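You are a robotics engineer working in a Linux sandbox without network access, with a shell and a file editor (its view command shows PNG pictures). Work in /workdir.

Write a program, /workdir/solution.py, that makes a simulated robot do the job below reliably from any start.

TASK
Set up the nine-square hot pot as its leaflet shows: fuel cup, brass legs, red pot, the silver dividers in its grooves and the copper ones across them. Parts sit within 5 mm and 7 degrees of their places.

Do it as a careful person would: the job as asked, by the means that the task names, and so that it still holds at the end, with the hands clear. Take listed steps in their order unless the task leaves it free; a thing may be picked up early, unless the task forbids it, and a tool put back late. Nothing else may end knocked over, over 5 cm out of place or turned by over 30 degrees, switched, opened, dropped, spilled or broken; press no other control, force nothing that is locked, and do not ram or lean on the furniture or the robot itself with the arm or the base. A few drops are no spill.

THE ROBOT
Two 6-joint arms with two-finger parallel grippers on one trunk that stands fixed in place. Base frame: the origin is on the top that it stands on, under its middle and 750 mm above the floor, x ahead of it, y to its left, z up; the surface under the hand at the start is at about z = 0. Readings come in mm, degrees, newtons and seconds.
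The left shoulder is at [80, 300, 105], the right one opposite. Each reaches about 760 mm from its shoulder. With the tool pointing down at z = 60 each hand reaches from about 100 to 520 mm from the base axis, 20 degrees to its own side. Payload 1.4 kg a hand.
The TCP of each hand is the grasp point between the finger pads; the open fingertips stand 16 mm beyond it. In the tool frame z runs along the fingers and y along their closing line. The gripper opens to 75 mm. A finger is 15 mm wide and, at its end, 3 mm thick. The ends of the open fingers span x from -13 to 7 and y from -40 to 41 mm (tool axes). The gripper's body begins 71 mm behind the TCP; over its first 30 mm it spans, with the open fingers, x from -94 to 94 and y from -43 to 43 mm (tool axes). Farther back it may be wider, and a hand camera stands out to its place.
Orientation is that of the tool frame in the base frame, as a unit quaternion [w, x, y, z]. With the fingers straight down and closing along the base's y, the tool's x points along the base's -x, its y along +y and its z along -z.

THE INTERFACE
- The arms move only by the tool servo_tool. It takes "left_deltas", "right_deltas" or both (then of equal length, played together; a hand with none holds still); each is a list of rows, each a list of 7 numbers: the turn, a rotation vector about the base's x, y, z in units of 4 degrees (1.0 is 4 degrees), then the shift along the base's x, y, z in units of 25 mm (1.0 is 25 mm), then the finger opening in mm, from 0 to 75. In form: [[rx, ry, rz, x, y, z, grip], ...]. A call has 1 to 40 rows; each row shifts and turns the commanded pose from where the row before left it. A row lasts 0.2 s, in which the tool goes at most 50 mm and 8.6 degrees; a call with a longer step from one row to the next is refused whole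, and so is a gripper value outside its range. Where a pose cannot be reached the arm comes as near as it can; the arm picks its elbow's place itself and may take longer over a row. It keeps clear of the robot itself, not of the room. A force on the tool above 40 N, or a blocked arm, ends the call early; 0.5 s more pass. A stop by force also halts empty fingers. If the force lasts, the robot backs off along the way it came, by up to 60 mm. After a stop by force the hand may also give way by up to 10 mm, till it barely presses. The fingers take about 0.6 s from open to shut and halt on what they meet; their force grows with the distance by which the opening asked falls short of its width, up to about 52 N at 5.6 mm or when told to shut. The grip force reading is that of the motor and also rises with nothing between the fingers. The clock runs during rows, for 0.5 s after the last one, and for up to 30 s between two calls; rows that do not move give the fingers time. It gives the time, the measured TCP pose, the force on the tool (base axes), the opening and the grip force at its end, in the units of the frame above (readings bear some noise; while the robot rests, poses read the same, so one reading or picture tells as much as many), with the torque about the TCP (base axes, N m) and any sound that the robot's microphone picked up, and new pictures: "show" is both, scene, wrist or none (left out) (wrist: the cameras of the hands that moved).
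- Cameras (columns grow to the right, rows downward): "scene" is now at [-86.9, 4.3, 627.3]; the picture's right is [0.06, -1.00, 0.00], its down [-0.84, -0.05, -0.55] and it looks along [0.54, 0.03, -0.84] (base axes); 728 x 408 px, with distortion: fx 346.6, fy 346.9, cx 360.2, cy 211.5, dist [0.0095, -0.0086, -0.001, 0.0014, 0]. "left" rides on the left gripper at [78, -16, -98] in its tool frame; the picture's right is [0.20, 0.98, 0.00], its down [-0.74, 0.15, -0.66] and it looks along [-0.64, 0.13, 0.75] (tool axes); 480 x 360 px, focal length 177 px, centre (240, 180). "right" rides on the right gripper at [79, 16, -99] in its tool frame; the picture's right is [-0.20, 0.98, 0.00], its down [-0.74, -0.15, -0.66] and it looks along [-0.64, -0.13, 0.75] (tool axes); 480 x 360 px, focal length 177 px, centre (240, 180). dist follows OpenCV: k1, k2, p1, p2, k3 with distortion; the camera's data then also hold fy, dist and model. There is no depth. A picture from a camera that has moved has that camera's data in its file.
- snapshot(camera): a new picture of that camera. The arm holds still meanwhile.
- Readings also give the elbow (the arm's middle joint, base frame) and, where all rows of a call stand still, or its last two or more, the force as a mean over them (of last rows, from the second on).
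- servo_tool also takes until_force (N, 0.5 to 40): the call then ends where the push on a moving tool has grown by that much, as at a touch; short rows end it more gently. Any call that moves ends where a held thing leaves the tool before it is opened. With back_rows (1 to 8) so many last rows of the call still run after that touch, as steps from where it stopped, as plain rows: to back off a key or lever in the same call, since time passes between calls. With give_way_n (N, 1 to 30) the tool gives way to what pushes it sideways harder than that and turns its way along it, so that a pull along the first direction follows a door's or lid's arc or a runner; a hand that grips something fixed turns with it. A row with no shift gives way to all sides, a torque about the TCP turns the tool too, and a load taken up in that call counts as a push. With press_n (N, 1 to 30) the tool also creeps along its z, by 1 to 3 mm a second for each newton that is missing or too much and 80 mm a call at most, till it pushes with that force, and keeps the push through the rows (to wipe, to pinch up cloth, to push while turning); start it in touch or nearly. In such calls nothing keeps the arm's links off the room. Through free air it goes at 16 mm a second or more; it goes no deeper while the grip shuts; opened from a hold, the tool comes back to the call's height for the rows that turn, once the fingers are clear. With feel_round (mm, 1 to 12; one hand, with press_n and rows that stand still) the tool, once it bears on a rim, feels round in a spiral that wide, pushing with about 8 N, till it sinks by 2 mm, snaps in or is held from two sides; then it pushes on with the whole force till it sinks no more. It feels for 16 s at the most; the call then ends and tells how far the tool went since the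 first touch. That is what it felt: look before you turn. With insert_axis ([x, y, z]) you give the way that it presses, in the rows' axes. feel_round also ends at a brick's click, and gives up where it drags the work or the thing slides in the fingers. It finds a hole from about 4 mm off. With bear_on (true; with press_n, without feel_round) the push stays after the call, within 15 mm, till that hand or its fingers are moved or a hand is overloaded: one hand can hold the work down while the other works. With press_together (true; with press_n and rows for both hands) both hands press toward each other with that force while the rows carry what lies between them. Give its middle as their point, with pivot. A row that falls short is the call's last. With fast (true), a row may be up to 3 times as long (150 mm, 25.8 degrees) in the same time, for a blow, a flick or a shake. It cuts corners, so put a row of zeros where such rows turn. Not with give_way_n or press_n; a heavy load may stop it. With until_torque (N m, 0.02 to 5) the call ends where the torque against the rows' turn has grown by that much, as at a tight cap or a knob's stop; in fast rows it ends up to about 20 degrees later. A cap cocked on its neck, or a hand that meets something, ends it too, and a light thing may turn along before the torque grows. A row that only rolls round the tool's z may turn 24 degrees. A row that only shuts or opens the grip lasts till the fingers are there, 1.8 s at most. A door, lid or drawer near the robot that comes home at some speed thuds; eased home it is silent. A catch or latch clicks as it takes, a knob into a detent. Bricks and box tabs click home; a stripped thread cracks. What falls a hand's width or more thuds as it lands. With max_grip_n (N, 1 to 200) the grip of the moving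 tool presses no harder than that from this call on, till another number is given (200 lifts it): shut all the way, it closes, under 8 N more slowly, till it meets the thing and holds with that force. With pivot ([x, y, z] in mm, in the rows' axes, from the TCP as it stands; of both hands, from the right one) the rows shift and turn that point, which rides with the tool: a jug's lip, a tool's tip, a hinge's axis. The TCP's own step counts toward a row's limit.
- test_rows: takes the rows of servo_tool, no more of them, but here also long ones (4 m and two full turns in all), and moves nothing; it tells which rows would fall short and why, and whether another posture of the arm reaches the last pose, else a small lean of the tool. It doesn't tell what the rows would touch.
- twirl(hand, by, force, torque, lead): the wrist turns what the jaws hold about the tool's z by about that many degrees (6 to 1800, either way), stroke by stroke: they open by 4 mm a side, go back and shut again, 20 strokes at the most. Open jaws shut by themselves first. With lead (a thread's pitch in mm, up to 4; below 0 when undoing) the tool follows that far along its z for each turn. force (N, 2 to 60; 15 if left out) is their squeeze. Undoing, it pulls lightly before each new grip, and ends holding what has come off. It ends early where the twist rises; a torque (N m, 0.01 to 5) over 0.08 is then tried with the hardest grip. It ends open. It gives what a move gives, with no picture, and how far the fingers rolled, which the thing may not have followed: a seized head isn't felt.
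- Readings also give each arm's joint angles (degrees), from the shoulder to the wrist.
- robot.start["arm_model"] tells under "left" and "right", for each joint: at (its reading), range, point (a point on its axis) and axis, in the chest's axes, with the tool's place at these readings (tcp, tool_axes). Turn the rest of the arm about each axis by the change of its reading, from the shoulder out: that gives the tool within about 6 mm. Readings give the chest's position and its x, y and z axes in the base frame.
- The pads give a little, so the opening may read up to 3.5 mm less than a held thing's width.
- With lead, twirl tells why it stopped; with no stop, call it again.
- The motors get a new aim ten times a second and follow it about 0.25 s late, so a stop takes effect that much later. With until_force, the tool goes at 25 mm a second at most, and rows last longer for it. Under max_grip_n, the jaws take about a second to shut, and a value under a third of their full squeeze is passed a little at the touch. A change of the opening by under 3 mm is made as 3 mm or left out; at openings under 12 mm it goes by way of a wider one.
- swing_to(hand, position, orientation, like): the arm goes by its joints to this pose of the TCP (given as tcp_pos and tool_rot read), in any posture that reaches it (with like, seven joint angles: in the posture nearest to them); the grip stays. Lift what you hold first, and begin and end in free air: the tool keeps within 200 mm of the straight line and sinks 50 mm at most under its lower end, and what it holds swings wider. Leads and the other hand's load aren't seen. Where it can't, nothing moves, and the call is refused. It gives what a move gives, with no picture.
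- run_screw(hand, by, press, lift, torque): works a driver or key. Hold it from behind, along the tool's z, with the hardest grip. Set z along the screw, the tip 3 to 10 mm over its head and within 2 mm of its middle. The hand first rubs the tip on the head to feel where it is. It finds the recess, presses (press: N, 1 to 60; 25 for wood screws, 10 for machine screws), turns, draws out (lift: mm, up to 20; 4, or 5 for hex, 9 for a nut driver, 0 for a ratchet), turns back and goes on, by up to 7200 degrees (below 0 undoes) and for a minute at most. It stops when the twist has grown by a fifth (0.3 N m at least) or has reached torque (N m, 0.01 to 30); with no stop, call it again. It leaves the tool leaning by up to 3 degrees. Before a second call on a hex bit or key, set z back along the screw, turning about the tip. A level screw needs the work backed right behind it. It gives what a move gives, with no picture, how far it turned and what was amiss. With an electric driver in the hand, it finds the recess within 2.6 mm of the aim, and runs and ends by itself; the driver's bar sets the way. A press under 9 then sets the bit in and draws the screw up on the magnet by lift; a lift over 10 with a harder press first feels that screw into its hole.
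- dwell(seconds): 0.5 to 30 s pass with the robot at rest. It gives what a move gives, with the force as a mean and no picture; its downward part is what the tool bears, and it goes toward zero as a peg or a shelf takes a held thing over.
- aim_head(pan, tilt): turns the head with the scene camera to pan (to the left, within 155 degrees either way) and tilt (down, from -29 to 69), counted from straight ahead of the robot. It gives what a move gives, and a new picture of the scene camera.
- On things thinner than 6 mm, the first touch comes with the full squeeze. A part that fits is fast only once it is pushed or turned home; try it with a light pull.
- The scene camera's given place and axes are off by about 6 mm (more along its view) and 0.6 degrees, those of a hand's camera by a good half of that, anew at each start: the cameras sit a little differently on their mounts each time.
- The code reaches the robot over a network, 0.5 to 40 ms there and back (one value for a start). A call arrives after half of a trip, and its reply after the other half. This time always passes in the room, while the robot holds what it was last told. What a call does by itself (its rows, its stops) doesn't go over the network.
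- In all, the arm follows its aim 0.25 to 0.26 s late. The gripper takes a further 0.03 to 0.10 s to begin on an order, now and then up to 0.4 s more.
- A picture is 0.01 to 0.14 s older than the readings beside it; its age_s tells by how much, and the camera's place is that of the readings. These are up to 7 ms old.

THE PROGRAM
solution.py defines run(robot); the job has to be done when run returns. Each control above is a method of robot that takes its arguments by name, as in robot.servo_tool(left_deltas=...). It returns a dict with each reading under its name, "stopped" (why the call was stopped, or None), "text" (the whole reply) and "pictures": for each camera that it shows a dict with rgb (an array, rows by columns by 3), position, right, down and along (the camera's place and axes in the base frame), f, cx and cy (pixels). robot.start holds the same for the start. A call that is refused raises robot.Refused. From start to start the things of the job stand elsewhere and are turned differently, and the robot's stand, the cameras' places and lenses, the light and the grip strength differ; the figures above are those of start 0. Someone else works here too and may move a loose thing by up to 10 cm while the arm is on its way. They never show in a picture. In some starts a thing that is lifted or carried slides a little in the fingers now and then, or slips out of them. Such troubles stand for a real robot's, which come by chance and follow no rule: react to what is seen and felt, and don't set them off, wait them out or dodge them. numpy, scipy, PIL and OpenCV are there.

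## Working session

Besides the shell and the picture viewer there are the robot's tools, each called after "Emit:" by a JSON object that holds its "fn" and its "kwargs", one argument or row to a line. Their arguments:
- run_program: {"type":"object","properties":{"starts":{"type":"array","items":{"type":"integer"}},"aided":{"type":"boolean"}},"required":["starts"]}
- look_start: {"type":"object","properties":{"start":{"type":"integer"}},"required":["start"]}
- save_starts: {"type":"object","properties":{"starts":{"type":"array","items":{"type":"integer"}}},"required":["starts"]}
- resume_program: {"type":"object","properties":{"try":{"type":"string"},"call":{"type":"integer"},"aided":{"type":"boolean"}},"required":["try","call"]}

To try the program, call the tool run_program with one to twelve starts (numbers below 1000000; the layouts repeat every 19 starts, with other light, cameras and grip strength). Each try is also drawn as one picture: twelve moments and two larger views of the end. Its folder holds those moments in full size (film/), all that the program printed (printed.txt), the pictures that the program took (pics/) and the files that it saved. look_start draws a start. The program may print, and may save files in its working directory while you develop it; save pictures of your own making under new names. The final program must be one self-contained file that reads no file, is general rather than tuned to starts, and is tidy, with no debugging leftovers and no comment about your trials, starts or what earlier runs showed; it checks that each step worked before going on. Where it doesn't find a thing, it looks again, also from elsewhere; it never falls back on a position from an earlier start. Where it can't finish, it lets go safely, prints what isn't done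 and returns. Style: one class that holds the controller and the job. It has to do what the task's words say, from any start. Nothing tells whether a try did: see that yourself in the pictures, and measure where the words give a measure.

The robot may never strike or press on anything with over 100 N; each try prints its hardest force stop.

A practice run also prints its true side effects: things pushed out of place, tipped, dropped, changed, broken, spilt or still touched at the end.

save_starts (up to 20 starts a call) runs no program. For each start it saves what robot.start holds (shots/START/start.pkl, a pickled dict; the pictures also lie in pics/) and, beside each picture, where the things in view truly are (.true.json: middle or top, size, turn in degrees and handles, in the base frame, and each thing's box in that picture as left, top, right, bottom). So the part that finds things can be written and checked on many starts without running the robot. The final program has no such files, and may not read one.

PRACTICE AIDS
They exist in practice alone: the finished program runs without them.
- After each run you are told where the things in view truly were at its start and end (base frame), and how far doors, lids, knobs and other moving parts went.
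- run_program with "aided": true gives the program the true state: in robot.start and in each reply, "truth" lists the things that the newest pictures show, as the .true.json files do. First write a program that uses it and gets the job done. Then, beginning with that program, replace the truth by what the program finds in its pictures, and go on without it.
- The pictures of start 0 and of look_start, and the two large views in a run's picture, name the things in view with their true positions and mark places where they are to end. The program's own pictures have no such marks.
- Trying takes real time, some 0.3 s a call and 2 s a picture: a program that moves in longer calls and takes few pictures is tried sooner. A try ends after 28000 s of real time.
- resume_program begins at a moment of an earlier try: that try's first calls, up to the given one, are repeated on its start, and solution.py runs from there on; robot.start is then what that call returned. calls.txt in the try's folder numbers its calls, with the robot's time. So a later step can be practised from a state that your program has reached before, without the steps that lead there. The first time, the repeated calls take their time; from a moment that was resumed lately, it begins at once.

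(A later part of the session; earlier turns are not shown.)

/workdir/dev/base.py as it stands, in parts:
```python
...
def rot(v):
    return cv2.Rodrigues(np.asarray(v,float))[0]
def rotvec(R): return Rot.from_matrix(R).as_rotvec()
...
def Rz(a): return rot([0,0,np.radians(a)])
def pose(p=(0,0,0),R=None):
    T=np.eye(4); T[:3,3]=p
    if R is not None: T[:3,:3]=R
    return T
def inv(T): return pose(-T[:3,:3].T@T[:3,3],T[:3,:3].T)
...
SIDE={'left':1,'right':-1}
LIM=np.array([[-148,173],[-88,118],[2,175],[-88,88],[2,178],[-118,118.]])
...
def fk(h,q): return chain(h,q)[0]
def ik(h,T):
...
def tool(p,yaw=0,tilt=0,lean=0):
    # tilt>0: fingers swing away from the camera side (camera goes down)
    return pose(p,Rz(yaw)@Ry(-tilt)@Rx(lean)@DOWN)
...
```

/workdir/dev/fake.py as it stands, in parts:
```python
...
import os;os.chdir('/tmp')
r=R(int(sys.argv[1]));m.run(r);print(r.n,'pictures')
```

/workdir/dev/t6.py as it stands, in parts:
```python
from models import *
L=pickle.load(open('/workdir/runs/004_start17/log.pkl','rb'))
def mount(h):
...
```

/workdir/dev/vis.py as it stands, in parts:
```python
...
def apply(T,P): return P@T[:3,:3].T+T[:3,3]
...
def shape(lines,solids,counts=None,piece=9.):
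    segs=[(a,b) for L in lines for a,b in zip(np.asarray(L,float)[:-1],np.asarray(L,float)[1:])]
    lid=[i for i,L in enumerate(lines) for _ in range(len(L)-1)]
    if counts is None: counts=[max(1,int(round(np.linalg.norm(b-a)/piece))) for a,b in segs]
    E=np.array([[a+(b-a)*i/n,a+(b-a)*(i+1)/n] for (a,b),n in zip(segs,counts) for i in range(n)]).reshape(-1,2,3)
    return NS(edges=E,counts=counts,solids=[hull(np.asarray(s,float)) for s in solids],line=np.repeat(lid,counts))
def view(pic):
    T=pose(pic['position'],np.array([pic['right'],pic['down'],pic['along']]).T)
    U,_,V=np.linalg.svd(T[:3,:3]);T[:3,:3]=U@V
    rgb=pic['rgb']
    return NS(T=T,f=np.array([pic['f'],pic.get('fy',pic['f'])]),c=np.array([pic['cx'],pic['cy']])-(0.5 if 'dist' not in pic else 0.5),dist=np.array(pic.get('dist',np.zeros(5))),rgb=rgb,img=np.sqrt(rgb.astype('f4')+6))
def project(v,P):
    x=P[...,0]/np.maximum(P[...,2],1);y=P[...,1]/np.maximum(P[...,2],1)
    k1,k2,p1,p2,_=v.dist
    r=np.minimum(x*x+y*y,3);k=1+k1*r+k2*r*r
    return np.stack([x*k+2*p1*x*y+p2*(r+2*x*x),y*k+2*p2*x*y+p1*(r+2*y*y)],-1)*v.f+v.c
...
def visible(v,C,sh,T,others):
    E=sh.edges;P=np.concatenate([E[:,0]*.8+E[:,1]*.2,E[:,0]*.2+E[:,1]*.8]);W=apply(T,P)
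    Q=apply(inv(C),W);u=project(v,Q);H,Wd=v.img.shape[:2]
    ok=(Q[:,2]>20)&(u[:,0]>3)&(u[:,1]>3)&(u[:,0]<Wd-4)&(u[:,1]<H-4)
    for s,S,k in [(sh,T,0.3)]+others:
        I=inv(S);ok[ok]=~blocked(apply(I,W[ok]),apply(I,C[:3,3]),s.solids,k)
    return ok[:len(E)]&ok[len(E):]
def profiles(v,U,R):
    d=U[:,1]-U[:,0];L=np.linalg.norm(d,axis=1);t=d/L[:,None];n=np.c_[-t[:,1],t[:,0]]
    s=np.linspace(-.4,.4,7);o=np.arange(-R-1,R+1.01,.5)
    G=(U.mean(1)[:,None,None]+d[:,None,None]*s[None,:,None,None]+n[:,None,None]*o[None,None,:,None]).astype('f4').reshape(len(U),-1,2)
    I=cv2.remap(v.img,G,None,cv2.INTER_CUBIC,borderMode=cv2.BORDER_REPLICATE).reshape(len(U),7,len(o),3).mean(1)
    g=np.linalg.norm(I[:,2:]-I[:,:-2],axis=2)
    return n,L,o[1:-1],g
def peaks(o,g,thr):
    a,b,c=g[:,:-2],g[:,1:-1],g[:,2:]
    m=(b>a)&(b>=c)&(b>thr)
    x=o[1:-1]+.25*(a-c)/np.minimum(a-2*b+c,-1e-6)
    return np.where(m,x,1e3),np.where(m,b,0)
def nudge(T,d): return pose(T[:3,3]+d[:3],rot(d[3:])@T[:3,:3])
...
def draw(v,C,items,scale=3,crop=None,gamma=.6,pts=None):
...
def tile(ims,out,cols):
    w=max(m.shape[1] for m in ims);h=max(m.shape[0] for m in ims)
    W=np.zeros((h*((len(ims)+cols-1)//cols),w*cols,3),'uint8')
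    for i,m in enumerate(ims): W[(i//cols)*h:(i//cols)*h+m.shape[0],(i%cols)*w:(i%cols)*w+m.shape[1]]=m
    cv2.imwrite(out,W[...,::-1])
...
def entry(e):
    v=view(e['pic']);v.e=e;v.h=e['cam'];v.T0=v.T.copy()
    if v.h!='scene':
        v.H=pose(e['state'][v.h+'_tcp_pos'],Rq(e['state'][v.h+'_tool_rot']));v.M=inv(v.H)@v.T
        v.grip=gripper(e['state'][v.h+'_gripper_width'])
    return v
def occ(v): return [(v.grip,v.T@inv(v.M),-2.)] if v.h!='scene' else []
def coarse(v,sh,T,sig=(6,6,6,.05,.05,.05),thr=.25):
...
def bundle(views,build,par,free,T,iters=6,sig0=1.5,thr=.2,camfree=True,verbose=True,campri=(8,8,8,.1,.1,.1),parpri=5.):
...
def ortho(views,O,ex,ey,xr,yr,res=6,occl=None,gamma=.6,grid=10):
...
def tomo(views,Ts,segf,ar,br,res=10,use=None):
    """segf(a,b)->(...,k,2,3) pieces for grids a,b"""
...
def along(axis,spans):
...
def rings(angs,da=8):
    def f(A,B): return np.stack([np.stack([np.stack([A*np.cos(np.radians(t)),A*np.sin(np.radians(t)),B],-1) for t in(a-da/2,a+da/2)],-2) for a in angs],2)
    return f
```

```bash
cd /workdir/dev; cat >> models.py <<'E'
def mount(h):
    s=SIDE[h];R=np.array([[.2028*s,.9792,0],[-.7382,.1528*s,-.657],[-.6433,.1333*s,.7538]]).T;U,_,V=np.linalg.svd(R)
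    return pose([79,-16.4*s,-99.55],U@V)
E
cat > t7.py <<'E'
from models import *
L=pickle.load(open('/workdir/runs/004_start17/log.pkl','rb'))
G=[]
for h,idx in(('right',range(5)),('left',range(5,10))):
    G.append([(view(L[i]['pic']),h,L[i]['state'][h+'_gripper_width']) for i in idx])
for s in range(19):
    d=pickle.load(open(f'../shots/{s}/start.pkl','rb'))
    for h in SIDE: G.append([(view(d['pictures'][h]),h,d[h+'_gripper_width'])])
# vertices in finger frame: x, outward, z
P=dict(ti=[6,0,13],to=[6,1.6,13],k1=[6.5,5,-7],k2=[7.5,22,-53],bo=[7,25.5,-65],bi=[7.5,4.5,-66],ki=[7,4,-57],r0=[0,0,9],r1=[-40,3,-45],bo2=[7,23.5,-71.5],bi2=[7.5,4.3,-68],k22=[8,20,-53],t0=[6,0,13])
names=list(P);X=np.array([P[k] for k in names],float)
EA=[('to','k1'),('k1','k2'),('k2','bo'),('bo','bi'),('ki','ti'),('ti','r0'),('r0','r1')]
EB=[('to','k1'),('k1','k2'),('k2','bo2'),('ki','ti'),('ti','r0'),('r0','r1')]
def edges(X,h,w,cn=None):
    lines=[]
    for s,E in((1,EA),(-1,EB)):
        for a,b in E:
            if a in('r0','ti') and b in('r0','r1') and w<30: 
                lines.append(None);continue
            f=lambda k:(X[names.index(k)]+[0,w/2,0])*[1,-s*SIDE[h],1]
            lines.append([f(a),f(b)])
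    return shape([l for l in lines if l is not None],[],cn,piece=6)
import vis
vis.occ=lambda v:[]
Ms=[]
for g in G:
    v,h,w=g[0];v.T=mount(h);v.h=h
    sh=edges(X,h,w);E=sh.edges;U=project(v,apply(inv(v.T),E));n,Ln,o,gg=profiles(v,U,14);r=gaussian_filter1d(gg/(gg+1.5),2,axis=1)*np.minimum(Ln/8,1)[:,None]
    M=E.mean(1);u0=project(v,apply(inv(v.T),M));J=np.stack([((project(v,apply(inv(nudge(v.T,np.eye(6)[i]*.01)),M))-u0)*n).sum(1)*100 for i in range(3)],1)
    D=np.stack(np.meshgrid(*[np.arange(-8,8.1,.5)]*3),-1).reshape(-1,3)
    sc=r[np.arange(len(r)),np.clip(np.round((D@J.T-o[0])*2).astype(int),0,len(o)-1)].sum(1)-.02*(D**2).sum(1)
    Ms.append(nudge(v.T,np.r_[D[sc.argmax()],0,0,0]))
X0=X.copy()
for it in range(12):
    sg=max(.5,2*.75**it);N=X.size+6*len(G);H=np.zeros((N,N));b=np.zeros(N);st=[]
    for gi,g in enumerate(G):
        j0=X.size+6*gi;C=Ms[gi]
        for v,h,w in g:
            sh=edges(X,h,w);U=project(v,apply(inv(C),sh.edges));n,Ln,o,gg=profiles(v,U,4);x,s_=peaks(o,gg,.2)
            ww=s_/(s_+.5)*np.exp(-.5*(x/sg/1.5)**2);k=ww.argmax(1);i=np.arange(len(k));r=x[i,k];ww=ww[i,k]*np.minimum(Ln/8,1);r[ww<1e-6]=0
            M=sh.edges.mean(1);u0=project(v,apply(inv(C),M));J=np.zeros((len(M),N))
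            for j in range(X.size):
                Y=X.copy();Y.flat[j]+=.01;J[:,j]=((project(v,apply(inv(C),edges(Y,h,w,sh.counts).edges.mean(1)))-u0)*n).sum(1)/.01
            for j in range(6): J[:,j0+j]=((project(v,apply(inv(nudge(C,np.eye(6)[j]*1e-4)),M))-u0)*n).sum(1)/1e-4
            H+=J.T@(J*ww[:,None])/.25;b+=J.T@(ww*r)/.25;st.append((round(float((ww>.1).mean()),2),round(float(np.sqrt((ww*r*r).sum()/ww.sum())),2)))
        pr=1/np.array([2.5]*3+[.005]*3)**2;H[j0:j0+6,j0:j0+6]+=np.diag(pr);M0=mount(h);b[j0:j0+6]-=pr*np.r_[C[:3,3]-M0[:3,3],rotvec(C[:3,:3]@M0[:3,:3].T)]
    H[:X.size,:X.size]+=np.eye(X.size)/9;b[:X.size]-=(X-X0).ravel()/9
    H[:X.size,:X.size]+=np.eye(X.size)*2
    d=np.linalg.solve(H,b);X+=d[:X.size].reshape(-1,3)
    Ms=[nudge(C,d[X.size+6*i:][:6]) for i,C in enumerate(Ms)]
print(st)
print({k:np.round(x,2).tolist() for k,x in zip(names,X)})
D=np.array([np.r_[C[:3,3]-mount(g[0][1])[:3,3],np.degrees(rotvec(C[:3,:3]@mount(g[0][1])[:3,:3].T))] for C,g in zip(Ms,G)])
print(D[:8],D[36:38],D[2::2].mean(0),D[3::2].mean(0),D.std(0),sep='\n')
ims=[]
for gi,k in((0,0),(0,2),(1,0),(1,3),(4,0),(7,0)):
    v,h,w=G[gi][k];sh=edges(X,h,w);ims.append(draw(v,Ms[gi],[(sh,np.eye(4),np.ones(len(sh.edges),bool))],2,(80,135,410,300),.5))
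tile(ims,'a.png',2)
E
time python3 t7.py
```

```text
[(0.95, 0.24), (0.95, 0.27), (0.98, 0.24), (1.0, 0.23), (0.91, 0.45), (0.98, 0.29), (0.94, 0.25), (1.0, 0.21), (1.0, 0.18), (0.81, 0.51), (0.59, 0.42), (1.0, 0.24), (0.98, 0.22), (0.99, 0.19), (0.93, 0.33), (0.99, 0.24), (0.95, 0.24), (1.0, 0.26), (0.96, 0.23), (0.99, 0.31), (0.99, 0.28), (0.98, 0.26), (0.99, 0.23), (0.98, 0.26), (1.0, 0.22), (1.0, 0.23), (0.9, 0.32), (1.0, 0.25), (0.98, 0.23), (1.0, 0.22), (0.88, 0.28), (0.99, 0.19), (0.9, 0.36), (1.0, 0.28), (0.96, 0.19), (0.99, 0.29), (0.93, 0.31), (0.95, 0.21), (1.0, 0.21), (1.0, 0.2), (0.93, 0.26), (0.98, 0.23), (0.95, 0.24), (0.98, 0.27), (0.93, 0.27), (0.98, 0.19), (1.0, 0.19), (0.95, 0.31)]
{'ti': [7.16, -0.6, 12.09], 'to': [7.05, 2.85, 13.23], 'k1': [7.52, 7.31, -13.48], 'k2': [6.79, 23.81, -50.96], 'bo': [7.14, 25.84, -62.86], 'bi': [8.47, 4.43, -63.52], 'ki': [7.22, 3.63, -57.01], 'r0': [-4.96, -0.47, 11.57], 'r1': [-49.7, 2.17, -37.4], 'bo2': [6.39, 23.87, -71.49], 'bi2': [7.5, 4.3, -68.0], 'k22': [8.0, 20.0, -53.0], 't0': [6.0, 0.0, 13.0]}
[[-5.55  1.47  3.73 -0.19 -0.16 -0.02]
 [ 0.12 -1.89  5.32 -0.32 -0.23  0.23]
 [-0.39 -2.87  6.63  0.14  0.09 -0.24]
 [-0.69  1.83  2.71 -0.31 -0.25 -0.08]
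 [ 0.84  2.03  2.08  0.12 -0.21 -0.04]
 [-1.36 -2.6   0.36 -0.2   0.13 -0.01]
 [-1.09  2.83  3.91 -0.09  0.37  0.18]
 [ 1.32  1.66 -3.52  0.05  0.12 -0.11]]
[[ 0.07 -1.85  4.48 -0.31 -0.01  0.27]
 [-5.58  1.26  3.46 -0.2  -0.05 -0.14]]
[ 0.41 -0.66 -0.16 -0.    0.04 -0.  ]
[ 0.52 -0.04 -0.82  0.07 -0.02 -0.13]
[2.99 2.09 2.94 0.24 0.14 0.15]
real	0m15.238s
user	0m29.595s
sys	0m0.271s
```

View /workdir/dev/a.png

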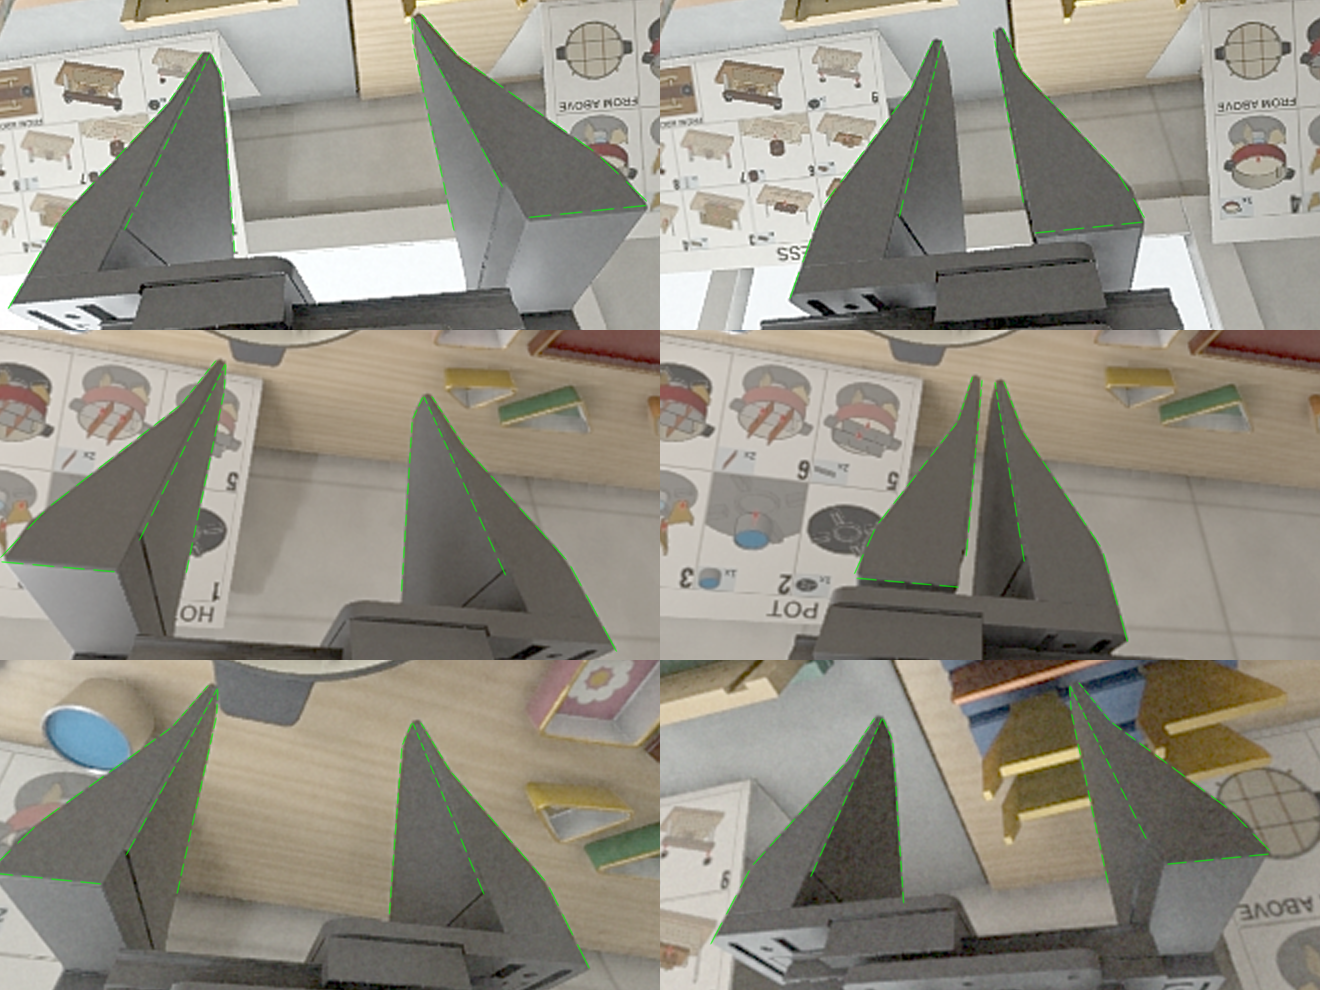

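```bash
cd /workdir/dev; cat > cal17.py <<'E'
from models import *
from scipy.optimize import least_squares
D=pickle.load(open('/workdir/dev/plateposes.pkl','rb'))
FM={'right':[-5.55,1.47,3.73,-.19,-.16,-.02],'left':[.12,-1.89,5.32,-.32,-.2,.23]}
sig=np.r_[[2]*6,[.5]*3,[.1]*3,[3]*3,[.3]*3]
def cam(h,H,x):
    q=ik(h,H);B=pose([60,300*SIDE[h],0])
    return B@pose(x[12:15],rot(np.radians(x[15:18])))@inv(B)@fk(h,q+x[:6])@nudge(mount(h),np.r_[FM[h][:3]+x[6:9],np.radians(FM[h][3:]+x[9:12])])
X={}
for h in SIDE:
    def res(x):
        o=[]
        for hh,st,C,M,H in D:
            if hh==h: T=cam(h,H,x*sig);o.append(np.r_[C[:3,3]-T[:3,3],np.degrees(rotvec(C[:3,:3]@T[:3,:3].T))])
        return np.array(o)
    s=least_squares(lambda x:np.r_[(res(x)/[.5,.5,.5,.12,.12,.12]).ravel(),x],np.zeros(18));X[h]=s.x*sig
    if __name__=='__main__': print(h,res(s.x).std(0),X[h])
L=pickle.load(open('/workdir/runs/004_start17/log.pkl','rb'))
def views(tag):
    V=[entry(e) for e in L if e['tag']==tag]
    for v in V:
        v.T=cam(v.h,v.H,X[v.h]);v.T0=v.T.copy();v.M=nudge(mount(v.h),np.r_[FM[v.h][:3],np.radians(FM[v.h][3:])])
    return V
E
python3 cal17.py; cat > t8.py <<'E'
from cal17 import *
V=views('rack');T=pose([297,-236,0],Rz(-91))
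for v in V: print(apply(inv(T),v.T[:3,3]))
ex=T[:3,0];ez=[0,0,1]
ims=[ortho([V[i]],apply(T,np.array([0,y,0.])),ex,ez,(-100,100),(0,z),4) for i,y,z in[(0,-95.5,105),(1,-95.5,105),(1,47,105),(6,47,105),(7,47,105),(8,47,105)]]
tile(ims,'a.png',2)
E
python3 t8.py 2>/dev/null
```

```text
left [0.5  0.57 0.2  0.14 0.13 0.12] [ 0.32  0.55 -1.28  2.52  0.18 -2.41  0.47  0.16 -0.61  0.16  0.01 -0.01  7.13  1.68 -4.62  0.63 -0.54 -0.01]
right [0.58 0.45 0.29 0.07 0.03 0.11] [-0.61  0.12 -0.18 -1.02 -0.66 -3.16 -0.16 -0.17 -0.62 -0.11 -0.02  0.   -6.08  0.69 -1.44 -0.36 -0.51 -0.01]
[   4.62 -147.65  264.15]
[   6.55 -201.66  219.76]
[ 91.53 -88.52 238.61]
[ 61.2   -1.86 245.48]
[-85.98 -97.12 239.9 ]
[-63.79 -10.74 248.94]
[  4.29 -52.69 227.77]
[ 78.81 -20.64 226.34]
[-72.92 -27.55 228.63]
[ 52.71  69.9  247.13]
```

View /workdir/dev/a.png

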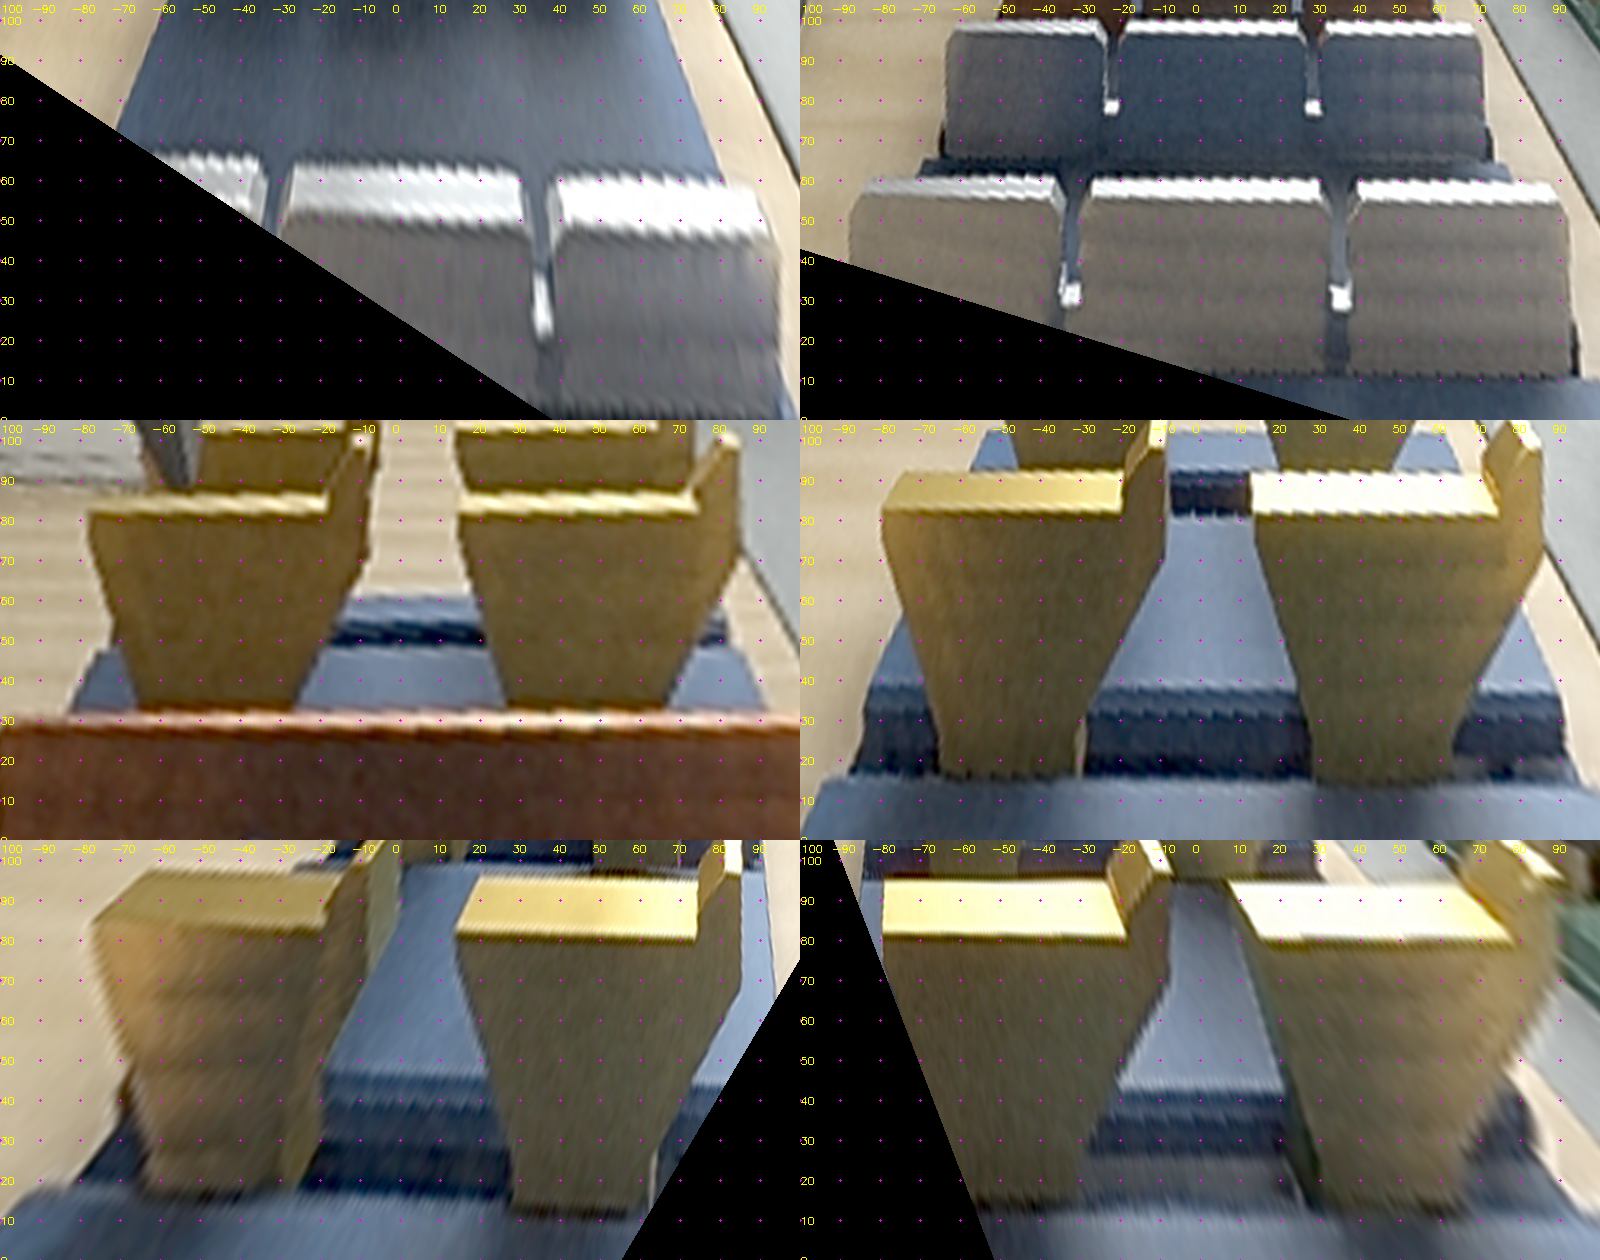

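```bash
cd /workdir/dev; cat >> models.py <<'E'
def slab(outline,parts,t,T=np.eye(4)):
    o=np.array(outline,float);f=lambda o,y:apply(T,np.c_[o[:,0],np.full(len(o),y),o[:,1]])
    c=np.r_[o,o[:1]];a,b=f(c,-t/2),f(c,t/2)
    return [a,b]+[[a[i],b[i]] for i in range(len(o))],[np.r_[f(np.array(p,float),-t/2),f(np.array(p,float),t/2)] for p in parts]
LG=dict(lf=17,lz=16,lz2=16,li=-31,ls=77,lh=29,lt=34,lo=39,lk=62,lw=7,ltop=92)
def leg_parts(p,T=np.eye(4)):
    o=[(-p.lf,0),(p.lf,0),(p.lf,p.lz),(p.lo,p.lk),(p.lo,p.ltop),(p.lt,p.ltop),(p.lh,p.ls),(p.li,p.ls),(-p.lf,p.lz2)]
    return slab(o,[[o[0],o[1],o[2],o[8]],[o[2],o[3],(p.lo,p.ls),o[7],o[8]],[(p.lo,p.ls),o[4],o[5],o[6]]],p.lw,T)
DV=dict(dl=88,dh=52,dc=2,dcz=4,sx=33,sw=2.1,sv=4.5,sz=5,sd=26,dt=3)
def div_parts(p,up,T=np.eye(4)):
    f=(lambda z:z) if up else (lambda z:p.dh-z)
    o=[(-p.dl,0),(p.dl,0),(p.dl,p.dh-p.dcz),(p.dl-p.dc,p.dh)]
    for x in(p.sx,-p.sx): o+=[(x+p.sv,p.dh),(x+p.sw,p.dh-p.sz),(x+p.sw,p.sd),(x-p.sw,p.sd),(x-p.sw,p.dh-p.sz),(x-p.sv,p.dh)]
    o+=[(-p.dl+p.dc,p.dh),(-p.dl,p.dh-p.dcz)]
    parts=[[o[0],o[1],(p.dl,p.sd),(-p.dl,p.sd)],[(p.dl,p.sd-1),o[2],o[3],o[4],o[5],(p.sx+p.sw,p.sd-1)],[(p.sx-p.sw,p.sd-1),o[8],o[9],o[10],o[11],(-p.sx+p.sw,p.sd-1)],[(-p.sx-p.sw,p.sd-1),o[14],o[15],o[16],o[17],(-p.dl,p.sd-1)]]
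    return slab([(x,f(z)) for x,z in o],[[(x,f(z)) for x,z in q] for q in parts],p.dt,T)
RK=dict(rx=95,ry0=-114,ry1=114,rh=22,rb=8,g=2.2,gl=4.2,c=2,cz=3,wx=92,wy0=-111,wy1=111,y0=-94,y1=-59,y2=-24,y3=11,y4=51,y5=94,x0=0,x1=0,x2=0,x3=0,x4=-50,x5=42,x6=-50,x7=42,**LG,**DV)
def rack(p,counts=None,solid=True):
    q=p;p=NS(**p);L=[];S=[]
    ys=[q[f'y{i}'] for i in range(6)];gs=[p.g]*4+[p.gl]*2
    R=lambda x,a,b,z:np.array([[-x,a,z],[x,a,z],[x,b,z],[-x,b,z],[-x,a,z]],float)
    L+=[R(p.rx,p.ry0,p.ry1,0),R(p.rx,p.ry0,p.ry1,p.rb)];S+=[np.r_[L[0],L[1]]]
    for i in range(7):
        a=p.wy0 if i==0 else ys[i-1]+gs[i-1];b=p.wy1 if i==6 else ys[i]-gs[i]
        top=R(p.wx,a+p.c*(i>0),b-p.c*(i<6),p.rh);mid=R(p.wx,a,b,p.rh-p.cz);low=R(p.wx,a,b,p.rb)
        L+=[top];S+=[np.r_[top,mid,low]]
        if i>0:L+=[mid[:2]]
        if i<6:L+=[mid[2:4]]
    for i in range(4):
        l,s=div_parts(p,i<2,pose([q[f'x{i}'],ys[i],8]));L+=l;S+=s
    for i in range(4):
        l,s=leg_parts(p,pose([q[f'x{i+4}'],ys[4+i//2],8]));L+=l;S+=s
    return shape(L,S if solid else [],counts)
E
cat > t8.py <<'E'
from cal17 import *
V=views('rack');T=pose([297,-236,0],Rz(-91));sh=rack(RK)
for v in V: coarse(v,sh,T,sig=(2,2,2,.01,.01,.01))
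p=bundle(V,rack,RK,[k for k in RK if k not in('dl','dh','ltop','x0','y0')],T,iters=10,sig0=1.5,parpri=2)
sh=rack(p)
for v in V: print(v.T[:3,3]-v.T0[:3,3],np.degrees(rotvec(v.T[:3,:3]@v.T0[:3,:3].T)))
tile([draw(v,v.T,[(sh,T,visible(v,v.T,sh,T,occ(v)))],3,(90,0,390,190),gamma=.7) for v in [V[i] for i in(1,3,5,6)]],'/workdir/dev/a.png',2)
pickle.dump((p,[v.T for v in V]),open('rackfit.pkl','wb'))
E
time python3 t8.py 2>/dev/null
```

```text
[(584, 0.98, 0.22), (472, 0.96, 0.23), (669, 0.99, 0.21), (616, 0.99, 0.23), (690, 0.98, 0.23), (630, 0.97, 0.24), (311, 0.99, 0.25), (382, 0.98, 0.25), (492, 0.98, 0.25), (548, 0.98, 0.25)]
rx=95.28(0.10) ry0=-115.18(0.17) ry1=116.96(0.31) rh=21.98(0.08) rb=7.52(1.36) g=2.10(0.03) gl=4.01(0.03) c=1.90(0.03) cz=3.03(0.08) wx=93.38(0.08) wy0=-112.11(0.10) wy1=112.98(0.17) y1=-58.89(0.03) y2=-23.75(0.05) y3=11.39(0.07) y4=51.63(0.10) y5=94.85(0.13) x1=-0.02(0.05) x2=0.05(0.08) x3=-0.01(0.08) x4=-50.18(0.12) x5=42.17(0.12) x6=-50.30(0.12) x7=42.16(0.12) lf=16.84(0.10) lz=20.34(0.37) lz2=17.65(0.66) li=-31.84(0.13) ls=75.95(0.07) lh=28.33(0.13) lt=35.29(0.13) lo=39.55(0.12) lk=64.53(0.22) lw=7.12(0.04) dc=2.57(0.17) dcz=4.52(0.41) sx=33.16(0.04) sw=2.20(0.03) sv=4.96(0.07) sz=5.50(0.22) sd=25.34(0.15) dt=3.19(0.02)
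[ 3.08 -1.12  0.34] [0.41 0.23 0.82]
[ 2.22 -1.85  0.98] [ 0.6  -0.01  0.74]
[ 3.51  0.08 -0.64] [0.25 0.15 0.6 ]
[ 2.22  0.93 -0.96] [ 0.28 -0.02  0.48]
[ 1.68 -0.14  0.42] [0.36 0.19 0.86]
[ 1.5  -0.11 -0.28] [ 0.29 -0.12  0.84]
[ 3.47 -0.33 -0.34] [0.48 0.23 0.57]
[ 3.65  2.06 -0.68] [0.19 0.2  0.77]
[ 3.16 -0.25  0.14] [0.47 0.35 0.54]
[ 3.21  3.71 -0.59] [-0.04  0.07  0.68]
real	0m10.330s
user	0m15.415s
sys	0m0.186s
```

View /workdir/dev/a.png

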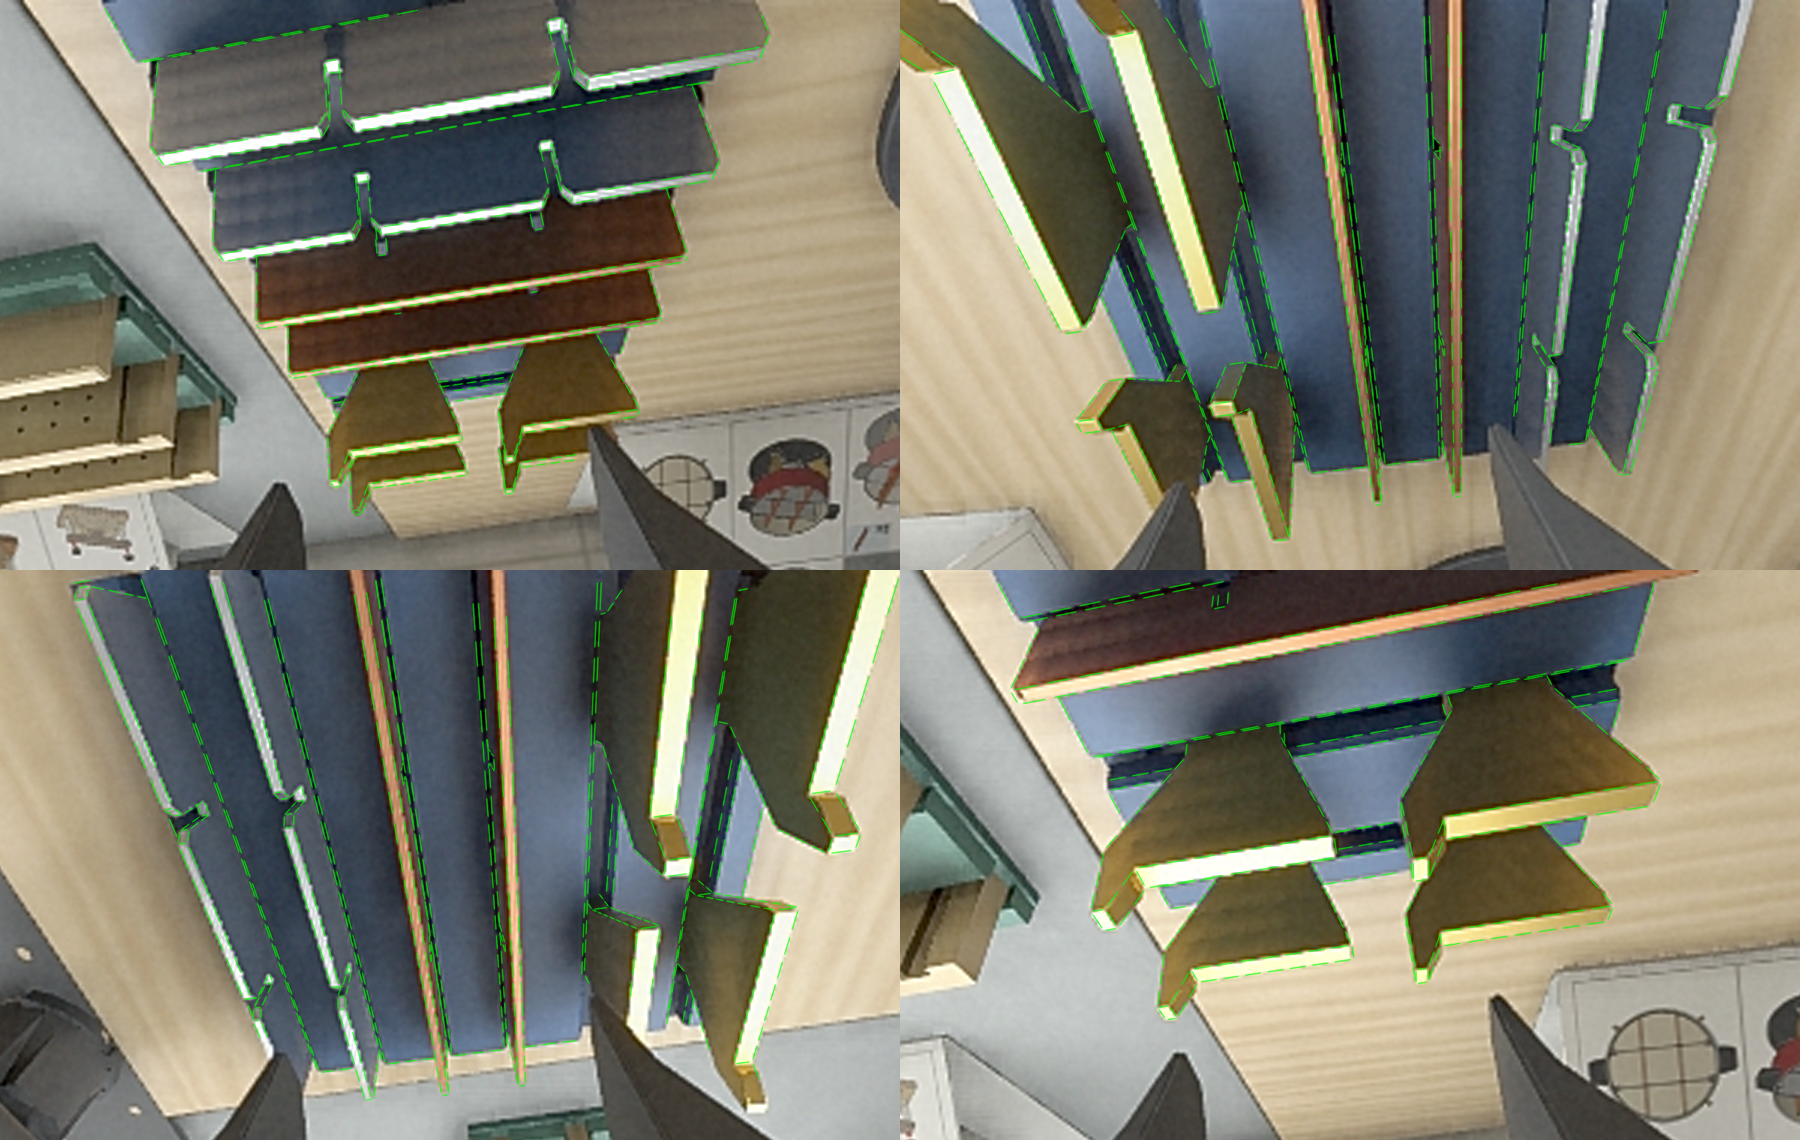

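```bash
cd /workdir/dev; cat > t9.py <<'E'
from cal17 import *
V=views('pot');T=pose([320,291,0],Rz(-2));P={**PO,'hx':131,'hw':20.4,'hz':58,'hw0':26.5,'f':6,'rf':94.5,'rb':98};sh=pot(P)
for v in V: coarse(v,sh,T,sig=(2,2,2,.01,.01,.01))
p=bundle(V,pot,P,['ri','rb','rf','f','hx','hw','hz','hw0'],T,iters=10,sig0=1.5)
for v in V: print(v.T[:3,3]-v.T0[:3,3],np.degrees(rotvec(v.T[:3,:3]@v.T0[:3,:3].T)))
Ts=[T,T@pose(R=Rz(180))];Tm=[t@np.diag([1,s,1,1.]) for t in Ts for s in(1,-1)]
import vis
vis.inv=lambda T:np.linalg.inv(T)
tile([tomo(V,[T],rings(range(15,360,30),4),(88,108),(50,72),14),tomo(V,[T],rings(range(15,360,30),4),(85,105),(-4,18),14),tomo(V,Tm,along(0,[(80,87)]),(22,44),(20,55),12),tomo(V,Tm,along(2,[(12,28)]),(70,98),(22,44),12),tomo(V,Ts,along(1,[(-12,12)]),(115,140),(30,68),10)],'a.png',5)
ims=[]
for i,sx,sy in[(3,1,1),(3,-1,1),(5,1,-1),(6,-1,-1),(0,-1,1)]:
    print(apply(inv(T),V[i].T[:3,3]))
    im=ortho([V[i]],apply(T,np.array([0,0,36.])),T[:3,0]*sx,T[:3,1]*sy,(66,101),(15,50),9,gamma=1,grid=5).astype(float);ims.append(np.clip((im-30)*1.5,0,255).astype('uint8'))
tile(ims,'b.png',5)
a,b=cv2.imread('a.png'),cv2.imread('b.png');tile([a[...,::-1],b[...,::-1]],'a.png',1)
E
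python3 t9.py 2>/dev/null
```

```text
[(151, 0.98, 0.18), (174, 0.93, 0.23), (152, 0.95, 0.2), (148, 0.97, 0.21), (147, 0.97, 0.2), (150, 0.95, 0.23), (160, 0.97, 0.23), (196, 0.95, 0.33)]
ri=96.35(0.03) rb=97.52(0.16) rf=94.34(0.09) f=6.09(0.20) hx=131.12(0.09) hw=20.44(0.12) hz=58.07(0.11) hw0=26.60(0.15)
[ 1.07  0.14 -1.8 ] [-0.68  0.18 -0.02]
[ 0.59  0.19 -1.98] [-0.65  0.21 -0.24]
[ 0.42  1.78 -0.1 ] [-1.08  0.43 -0.37]
[-1.42  3.38 -0.55] [-1.25 -0.04 -0.4 ]
[-0.43 -1.14 -1.76] [-0.41  0.24  0.25]
[-1.54 -1.48 -2.22] [-0.34  0.06  0.06]
[-1.66 -2.   -2.53] [-0.47 -0.12 -0.28]
[ 0.65  1.08 -1.88] [-0.84 -0.28 -0.21]
[(96.4, 63.9, 0.9), (100.6, 64.0, 0.8), (102.4, 58.4, 0.64), (102.1, 59.3, 0.63), (100.9, 59.0, 0.6), (100.6, 60.6, 0.59), (101.4, 57.9, 0.59), (101.6, 57.0, 0.59), (100.0, 56.1, 0.59), (103.4, 55.7, 0.57), (104.4, 54.3, 0.56), (97.0, 69.0, 0.52)]
[(96.3, 8.1, 0.61), (94.4, 6.0, 0.58), (97.3, 2.0, 0.53), (97.6, 1.1, 0.53), (94.4, 10.4, 0.5), (93.6, 12.9, 0.49), (93.0, 12.7, 0.49), (99.9, 0.4, 0.44), (100.1, -0.7, 0.44), (90.4, 15.7, 0.43), (101.9, 0.6, 0.43), (90.9, 13.4, 0.42)]
[(28.7, 48.7, 0.77), (28.3, 45.8, 0.72), (27.7, 51.0, 0.7), (33.7, 40.2, 0.67), (34.7, 44.8, 0.66), (32.7, 41.2, 0.64), (32.7, 40.5, 0.64), (26.5, 48.0, 0.63), (30.5, 45.2, 0.63), (34.2, 42.5, 0.62), (30.3, 40.8, 0.62), (35.5, 49.8, 0.61)]
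[(79.0, 30.8, 0.8), (79.2, 34.5, 0.76), (78.7, 33.3, 0.72), (79.5, 39.2, 0.7), (80.3, 32.8, 0.68), (82.3, 33.8, 0.65), (77.2, 31.7, 0.65), (82.0, 30.3, 0.65), (79.5, 27.0, 0.63), (79.3, 26.3, 0.62), (84.5, 32.2, 0.61), (84.2, 40.0, 0.6)]
[(130.6, 59.0, 0.9), (136.6, 51.2, 0.75)]
[-11.76 -59.59 226.56]
[-11.76 -59.59 226.56]
[ -8.78  58.51 226.33]
[ 35.7   89.36 220.16]
[-65.76  -1.93 245.6 ]
```

View /workdir/dev/a.png

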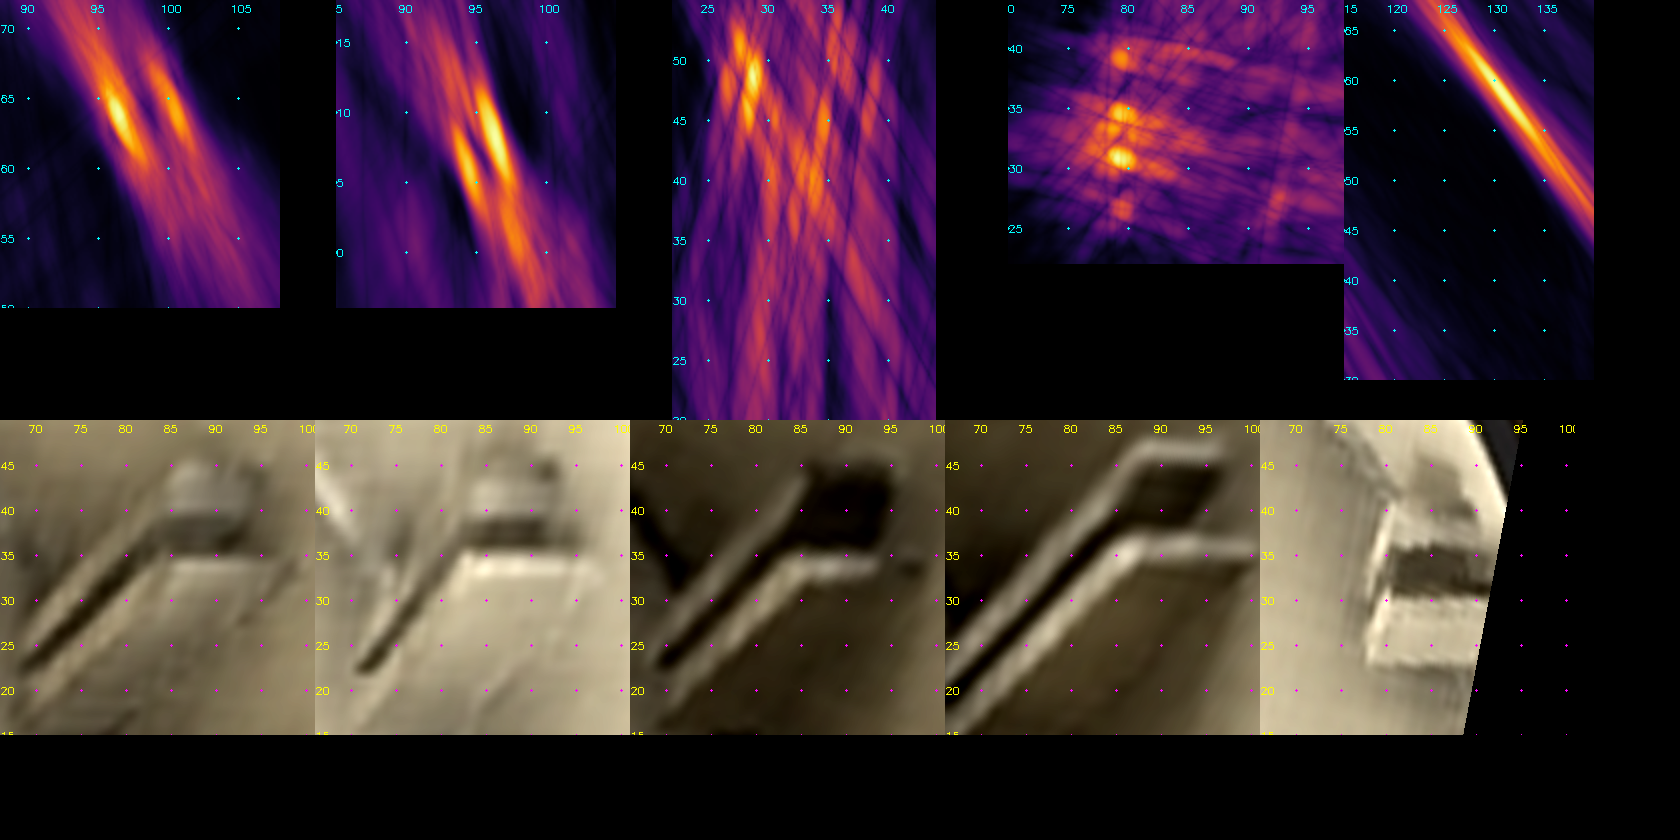

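```bash
cd /workdir/dev; cat > lay.py <<'E'
from vis import *
import json
def layout(s):
    seen={}
    for c in ['scene','left','right']:
        for t in json.load(open(f'/workdir/shots/{s}/pics/000_{c}.true.json'))['things']: seen[(t['name'],tuple(t['centre']))]=t
    g=lambda n:[t for (k,_),t in seen.items() if n in k]
    f=lambda t:pose([*t['centre'][:2],0],Rz(t['yaw']))
    d=g('silver divider')+g('copper divider');yaw=d[0]['yaw'];c=np.mean([t['centre'] for t in d],0)
    rack=pose([c[0],c[1],0],Rz(yaw))@pose([0,41.5,0])
    return dict(plate=f(g('stove plate')[0]),pot=f(g('red hot pot')[0]),cup=f(g('fuel cup')[0]),rack=rack)
E
cat > t10.py <<'E'
from lay import *
def up(T,z): return pose([0,0,z])@T
def mg(h,T):
    q=ik(h,T)
    if q is None: return -99
    return min((q-LIM[:,0]).min(),(LIM[:,1]-q).min(),q[2]-25)
def rng(l): 
    return ','.join(f'{"h" if f==0 else "i"}{min(t for g,t in l if g==f)}..{max(t for g,t in l if g==f)}' for f in(0,180) if any(g==f for g,t in l)) or '-'
for s in range(19):
    Y=layout(s);yaw=np.degrees(np.arctan2(Y['plate'][1,0],Y['plate'][0,0]));y0=(yaw+45)%90-45
    P=pose(Y['plate'][:3,3],Rz(y0));o=[]
    for k in range(4):
        S=P@pose(R=Rz(45+90*k))@pose([73.5,0,12]);ok=[]
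        for flip in(0,180):
            for t in range(-65,66,5):
                G=tool([0,0,58],flip,t)
                if min(mg('right',S@G),mg('right',up(S@G,22)))<3: continue
                if any(min(mg('right',Y['rack']@pose([x,y,8])@G),mg('right',up(Y['rack']@pose([x,y,8])@G,25)))>3 for x in(-50,42) for y in(51,94)): ok.append((flip,t))
        o.append(rng(ok))
    d=[]
    for k,ys in((0,(-94,-59)),(1,(-24,11))):
        for sy in(33,-33):
            ok=[]
            for flip in(0,180):
              for t in range(-65,56,5):
                for end in(0,180):
                    G=tool([0,0,36],flip,t);S=P@pose([0,0,88+6],Rz(90*k))@pose([0,sy,0],Rz(end))
                    if min(mg('right',S@G),mg('right',up(S@G,64)))>3 and any(min(mg('right',Y['rack']@pose([0,y,8])@G),mg('right',up(Y['rack']@pose([0,y,8])@G,25)))>3 for y in ys): ok.append((0,t))
            ts=sorted({t for _,t in ok});d.append(f"[{max([t for t in ts if t<=0],default='-')},{min([t for t in ts if t>=0],default='-')}]")
    print(s,P[:2,3],round(y0),' | '.join(o),'  D',*d)
E
python3 t10.py
```

```text
0 [300.  35.] -26 h15..35 | h10..35 | i-10..65 | h-65..10,i-15..65   D [-,-] [-,-] [-,20] [-,20]
1 [413.  10.] -7 h30..40 | h35..40,i-45..-15 | i0..65 | -   D [-,40] [-,30] [-,25] [-,35]
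2 [236.   2.] 1 h5..40 | h-15..40,i-40..10 | i-15..65 | h-55..40,i-40..50   D [-20,25] [-15,15] [-,15] [-,15]
3 [213. -10.] -32 h-5..50 | h0..50 | h-65..5,i-25..65 | h-65..-15,i-20..65   D [-,-] [-,-] [-,10] [-,10]
4 [261.  30.] -7 h10..35 | h0..35,i-35..0 | i-10..65 | h-65..30,i-30..65   D [-30,45] [-20,25] [-,15] [-,20]
5 [329.  70.] 2 h25..50 | h20..50,i-55..-5 | i0..65 | i-15..-5   D [-,40] [-,30] [-,25] [-,35]
6 [326.  56.] 8 h20..45 | h10..45,i-60..5 | i-5..65 | h5..45,i-60..5   D [-,35] [-,25] [-,25] [-,35]
7 [ 298. -123.] -8 h-5..65 | h-35..60,i-65..30 | i-20..35 | h-35..65,i-65..25   D [-25,15] [-,10] [-50,10] [-25,15]
8 [249.  38.] -7 h10..50 | h0..50,i-55..-5 | i-10..65 | h-65..30,i-30..65   D [-35,-] [-20,30] [-,15] [-,20]
9 [237. -61.] -17 h-5..65 | h-15..65,i-65..-15 | i-20..45 | h-50..30,i-45..45   D [-30,-] [-25,25] [-,10] [-,10]
10 [268.  62.] 2 h15..20 | h5..20,i-30..5 | i-5..65 | h-50..20,i-30..45   D [-25,40] [-15,25] [-,20] [-,25]
11 [262.  53.] -13 h10..30 | h5..30,i-30..-30 | i-10..65 | h-65..20,i-20..65   D [-,-] [-30,-] [-,20] [-,20]
12 [316.  29.] -17 h15..50 | h10..50,i-55..-10 | i-5..65 | h-65..20,i-15..65   D [-45,-] [-25,35] [-,20] [-,20]
13 [339. -68.] 1 h5..50 | h-40..50,i-60..35 | i-10..65 | h-20..50,i-60..20   D [-,20] [-,15] [-40,15] [-15,25]
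14 [226.  35.] 20 h10..30 | h-30..30,i-40..30 | i-10..65 | h-25..30,i-40..25   D [-,20] [-,15] [-,15] [-,25]
15 [298. -29.] -13 h5..55 | h-10..55,i-60..5 | i-15..60 | h-60..40,i-45..55   D [-20,30] [-15,20] [-,15] [-,15]
16 [256.  40.] -7 h10..40 | h0..40,i-45..-5 | i-10..65 | h-65..30,i-25..65   D [-35,50] [-20,30] [-,15] [-,20]
17 [239.  41.] -17 h10..40 | h5..40 | i-10..65 | h-65..10,i-20..65   D [-,-] [-,-] [-,15] [-,15]
18 [280.  31.] -22 h10..50 | h5..50 | i-10..65 | h-65..15,i-15..65   D [-,-] [-,-] [-,15] [-,20]
```

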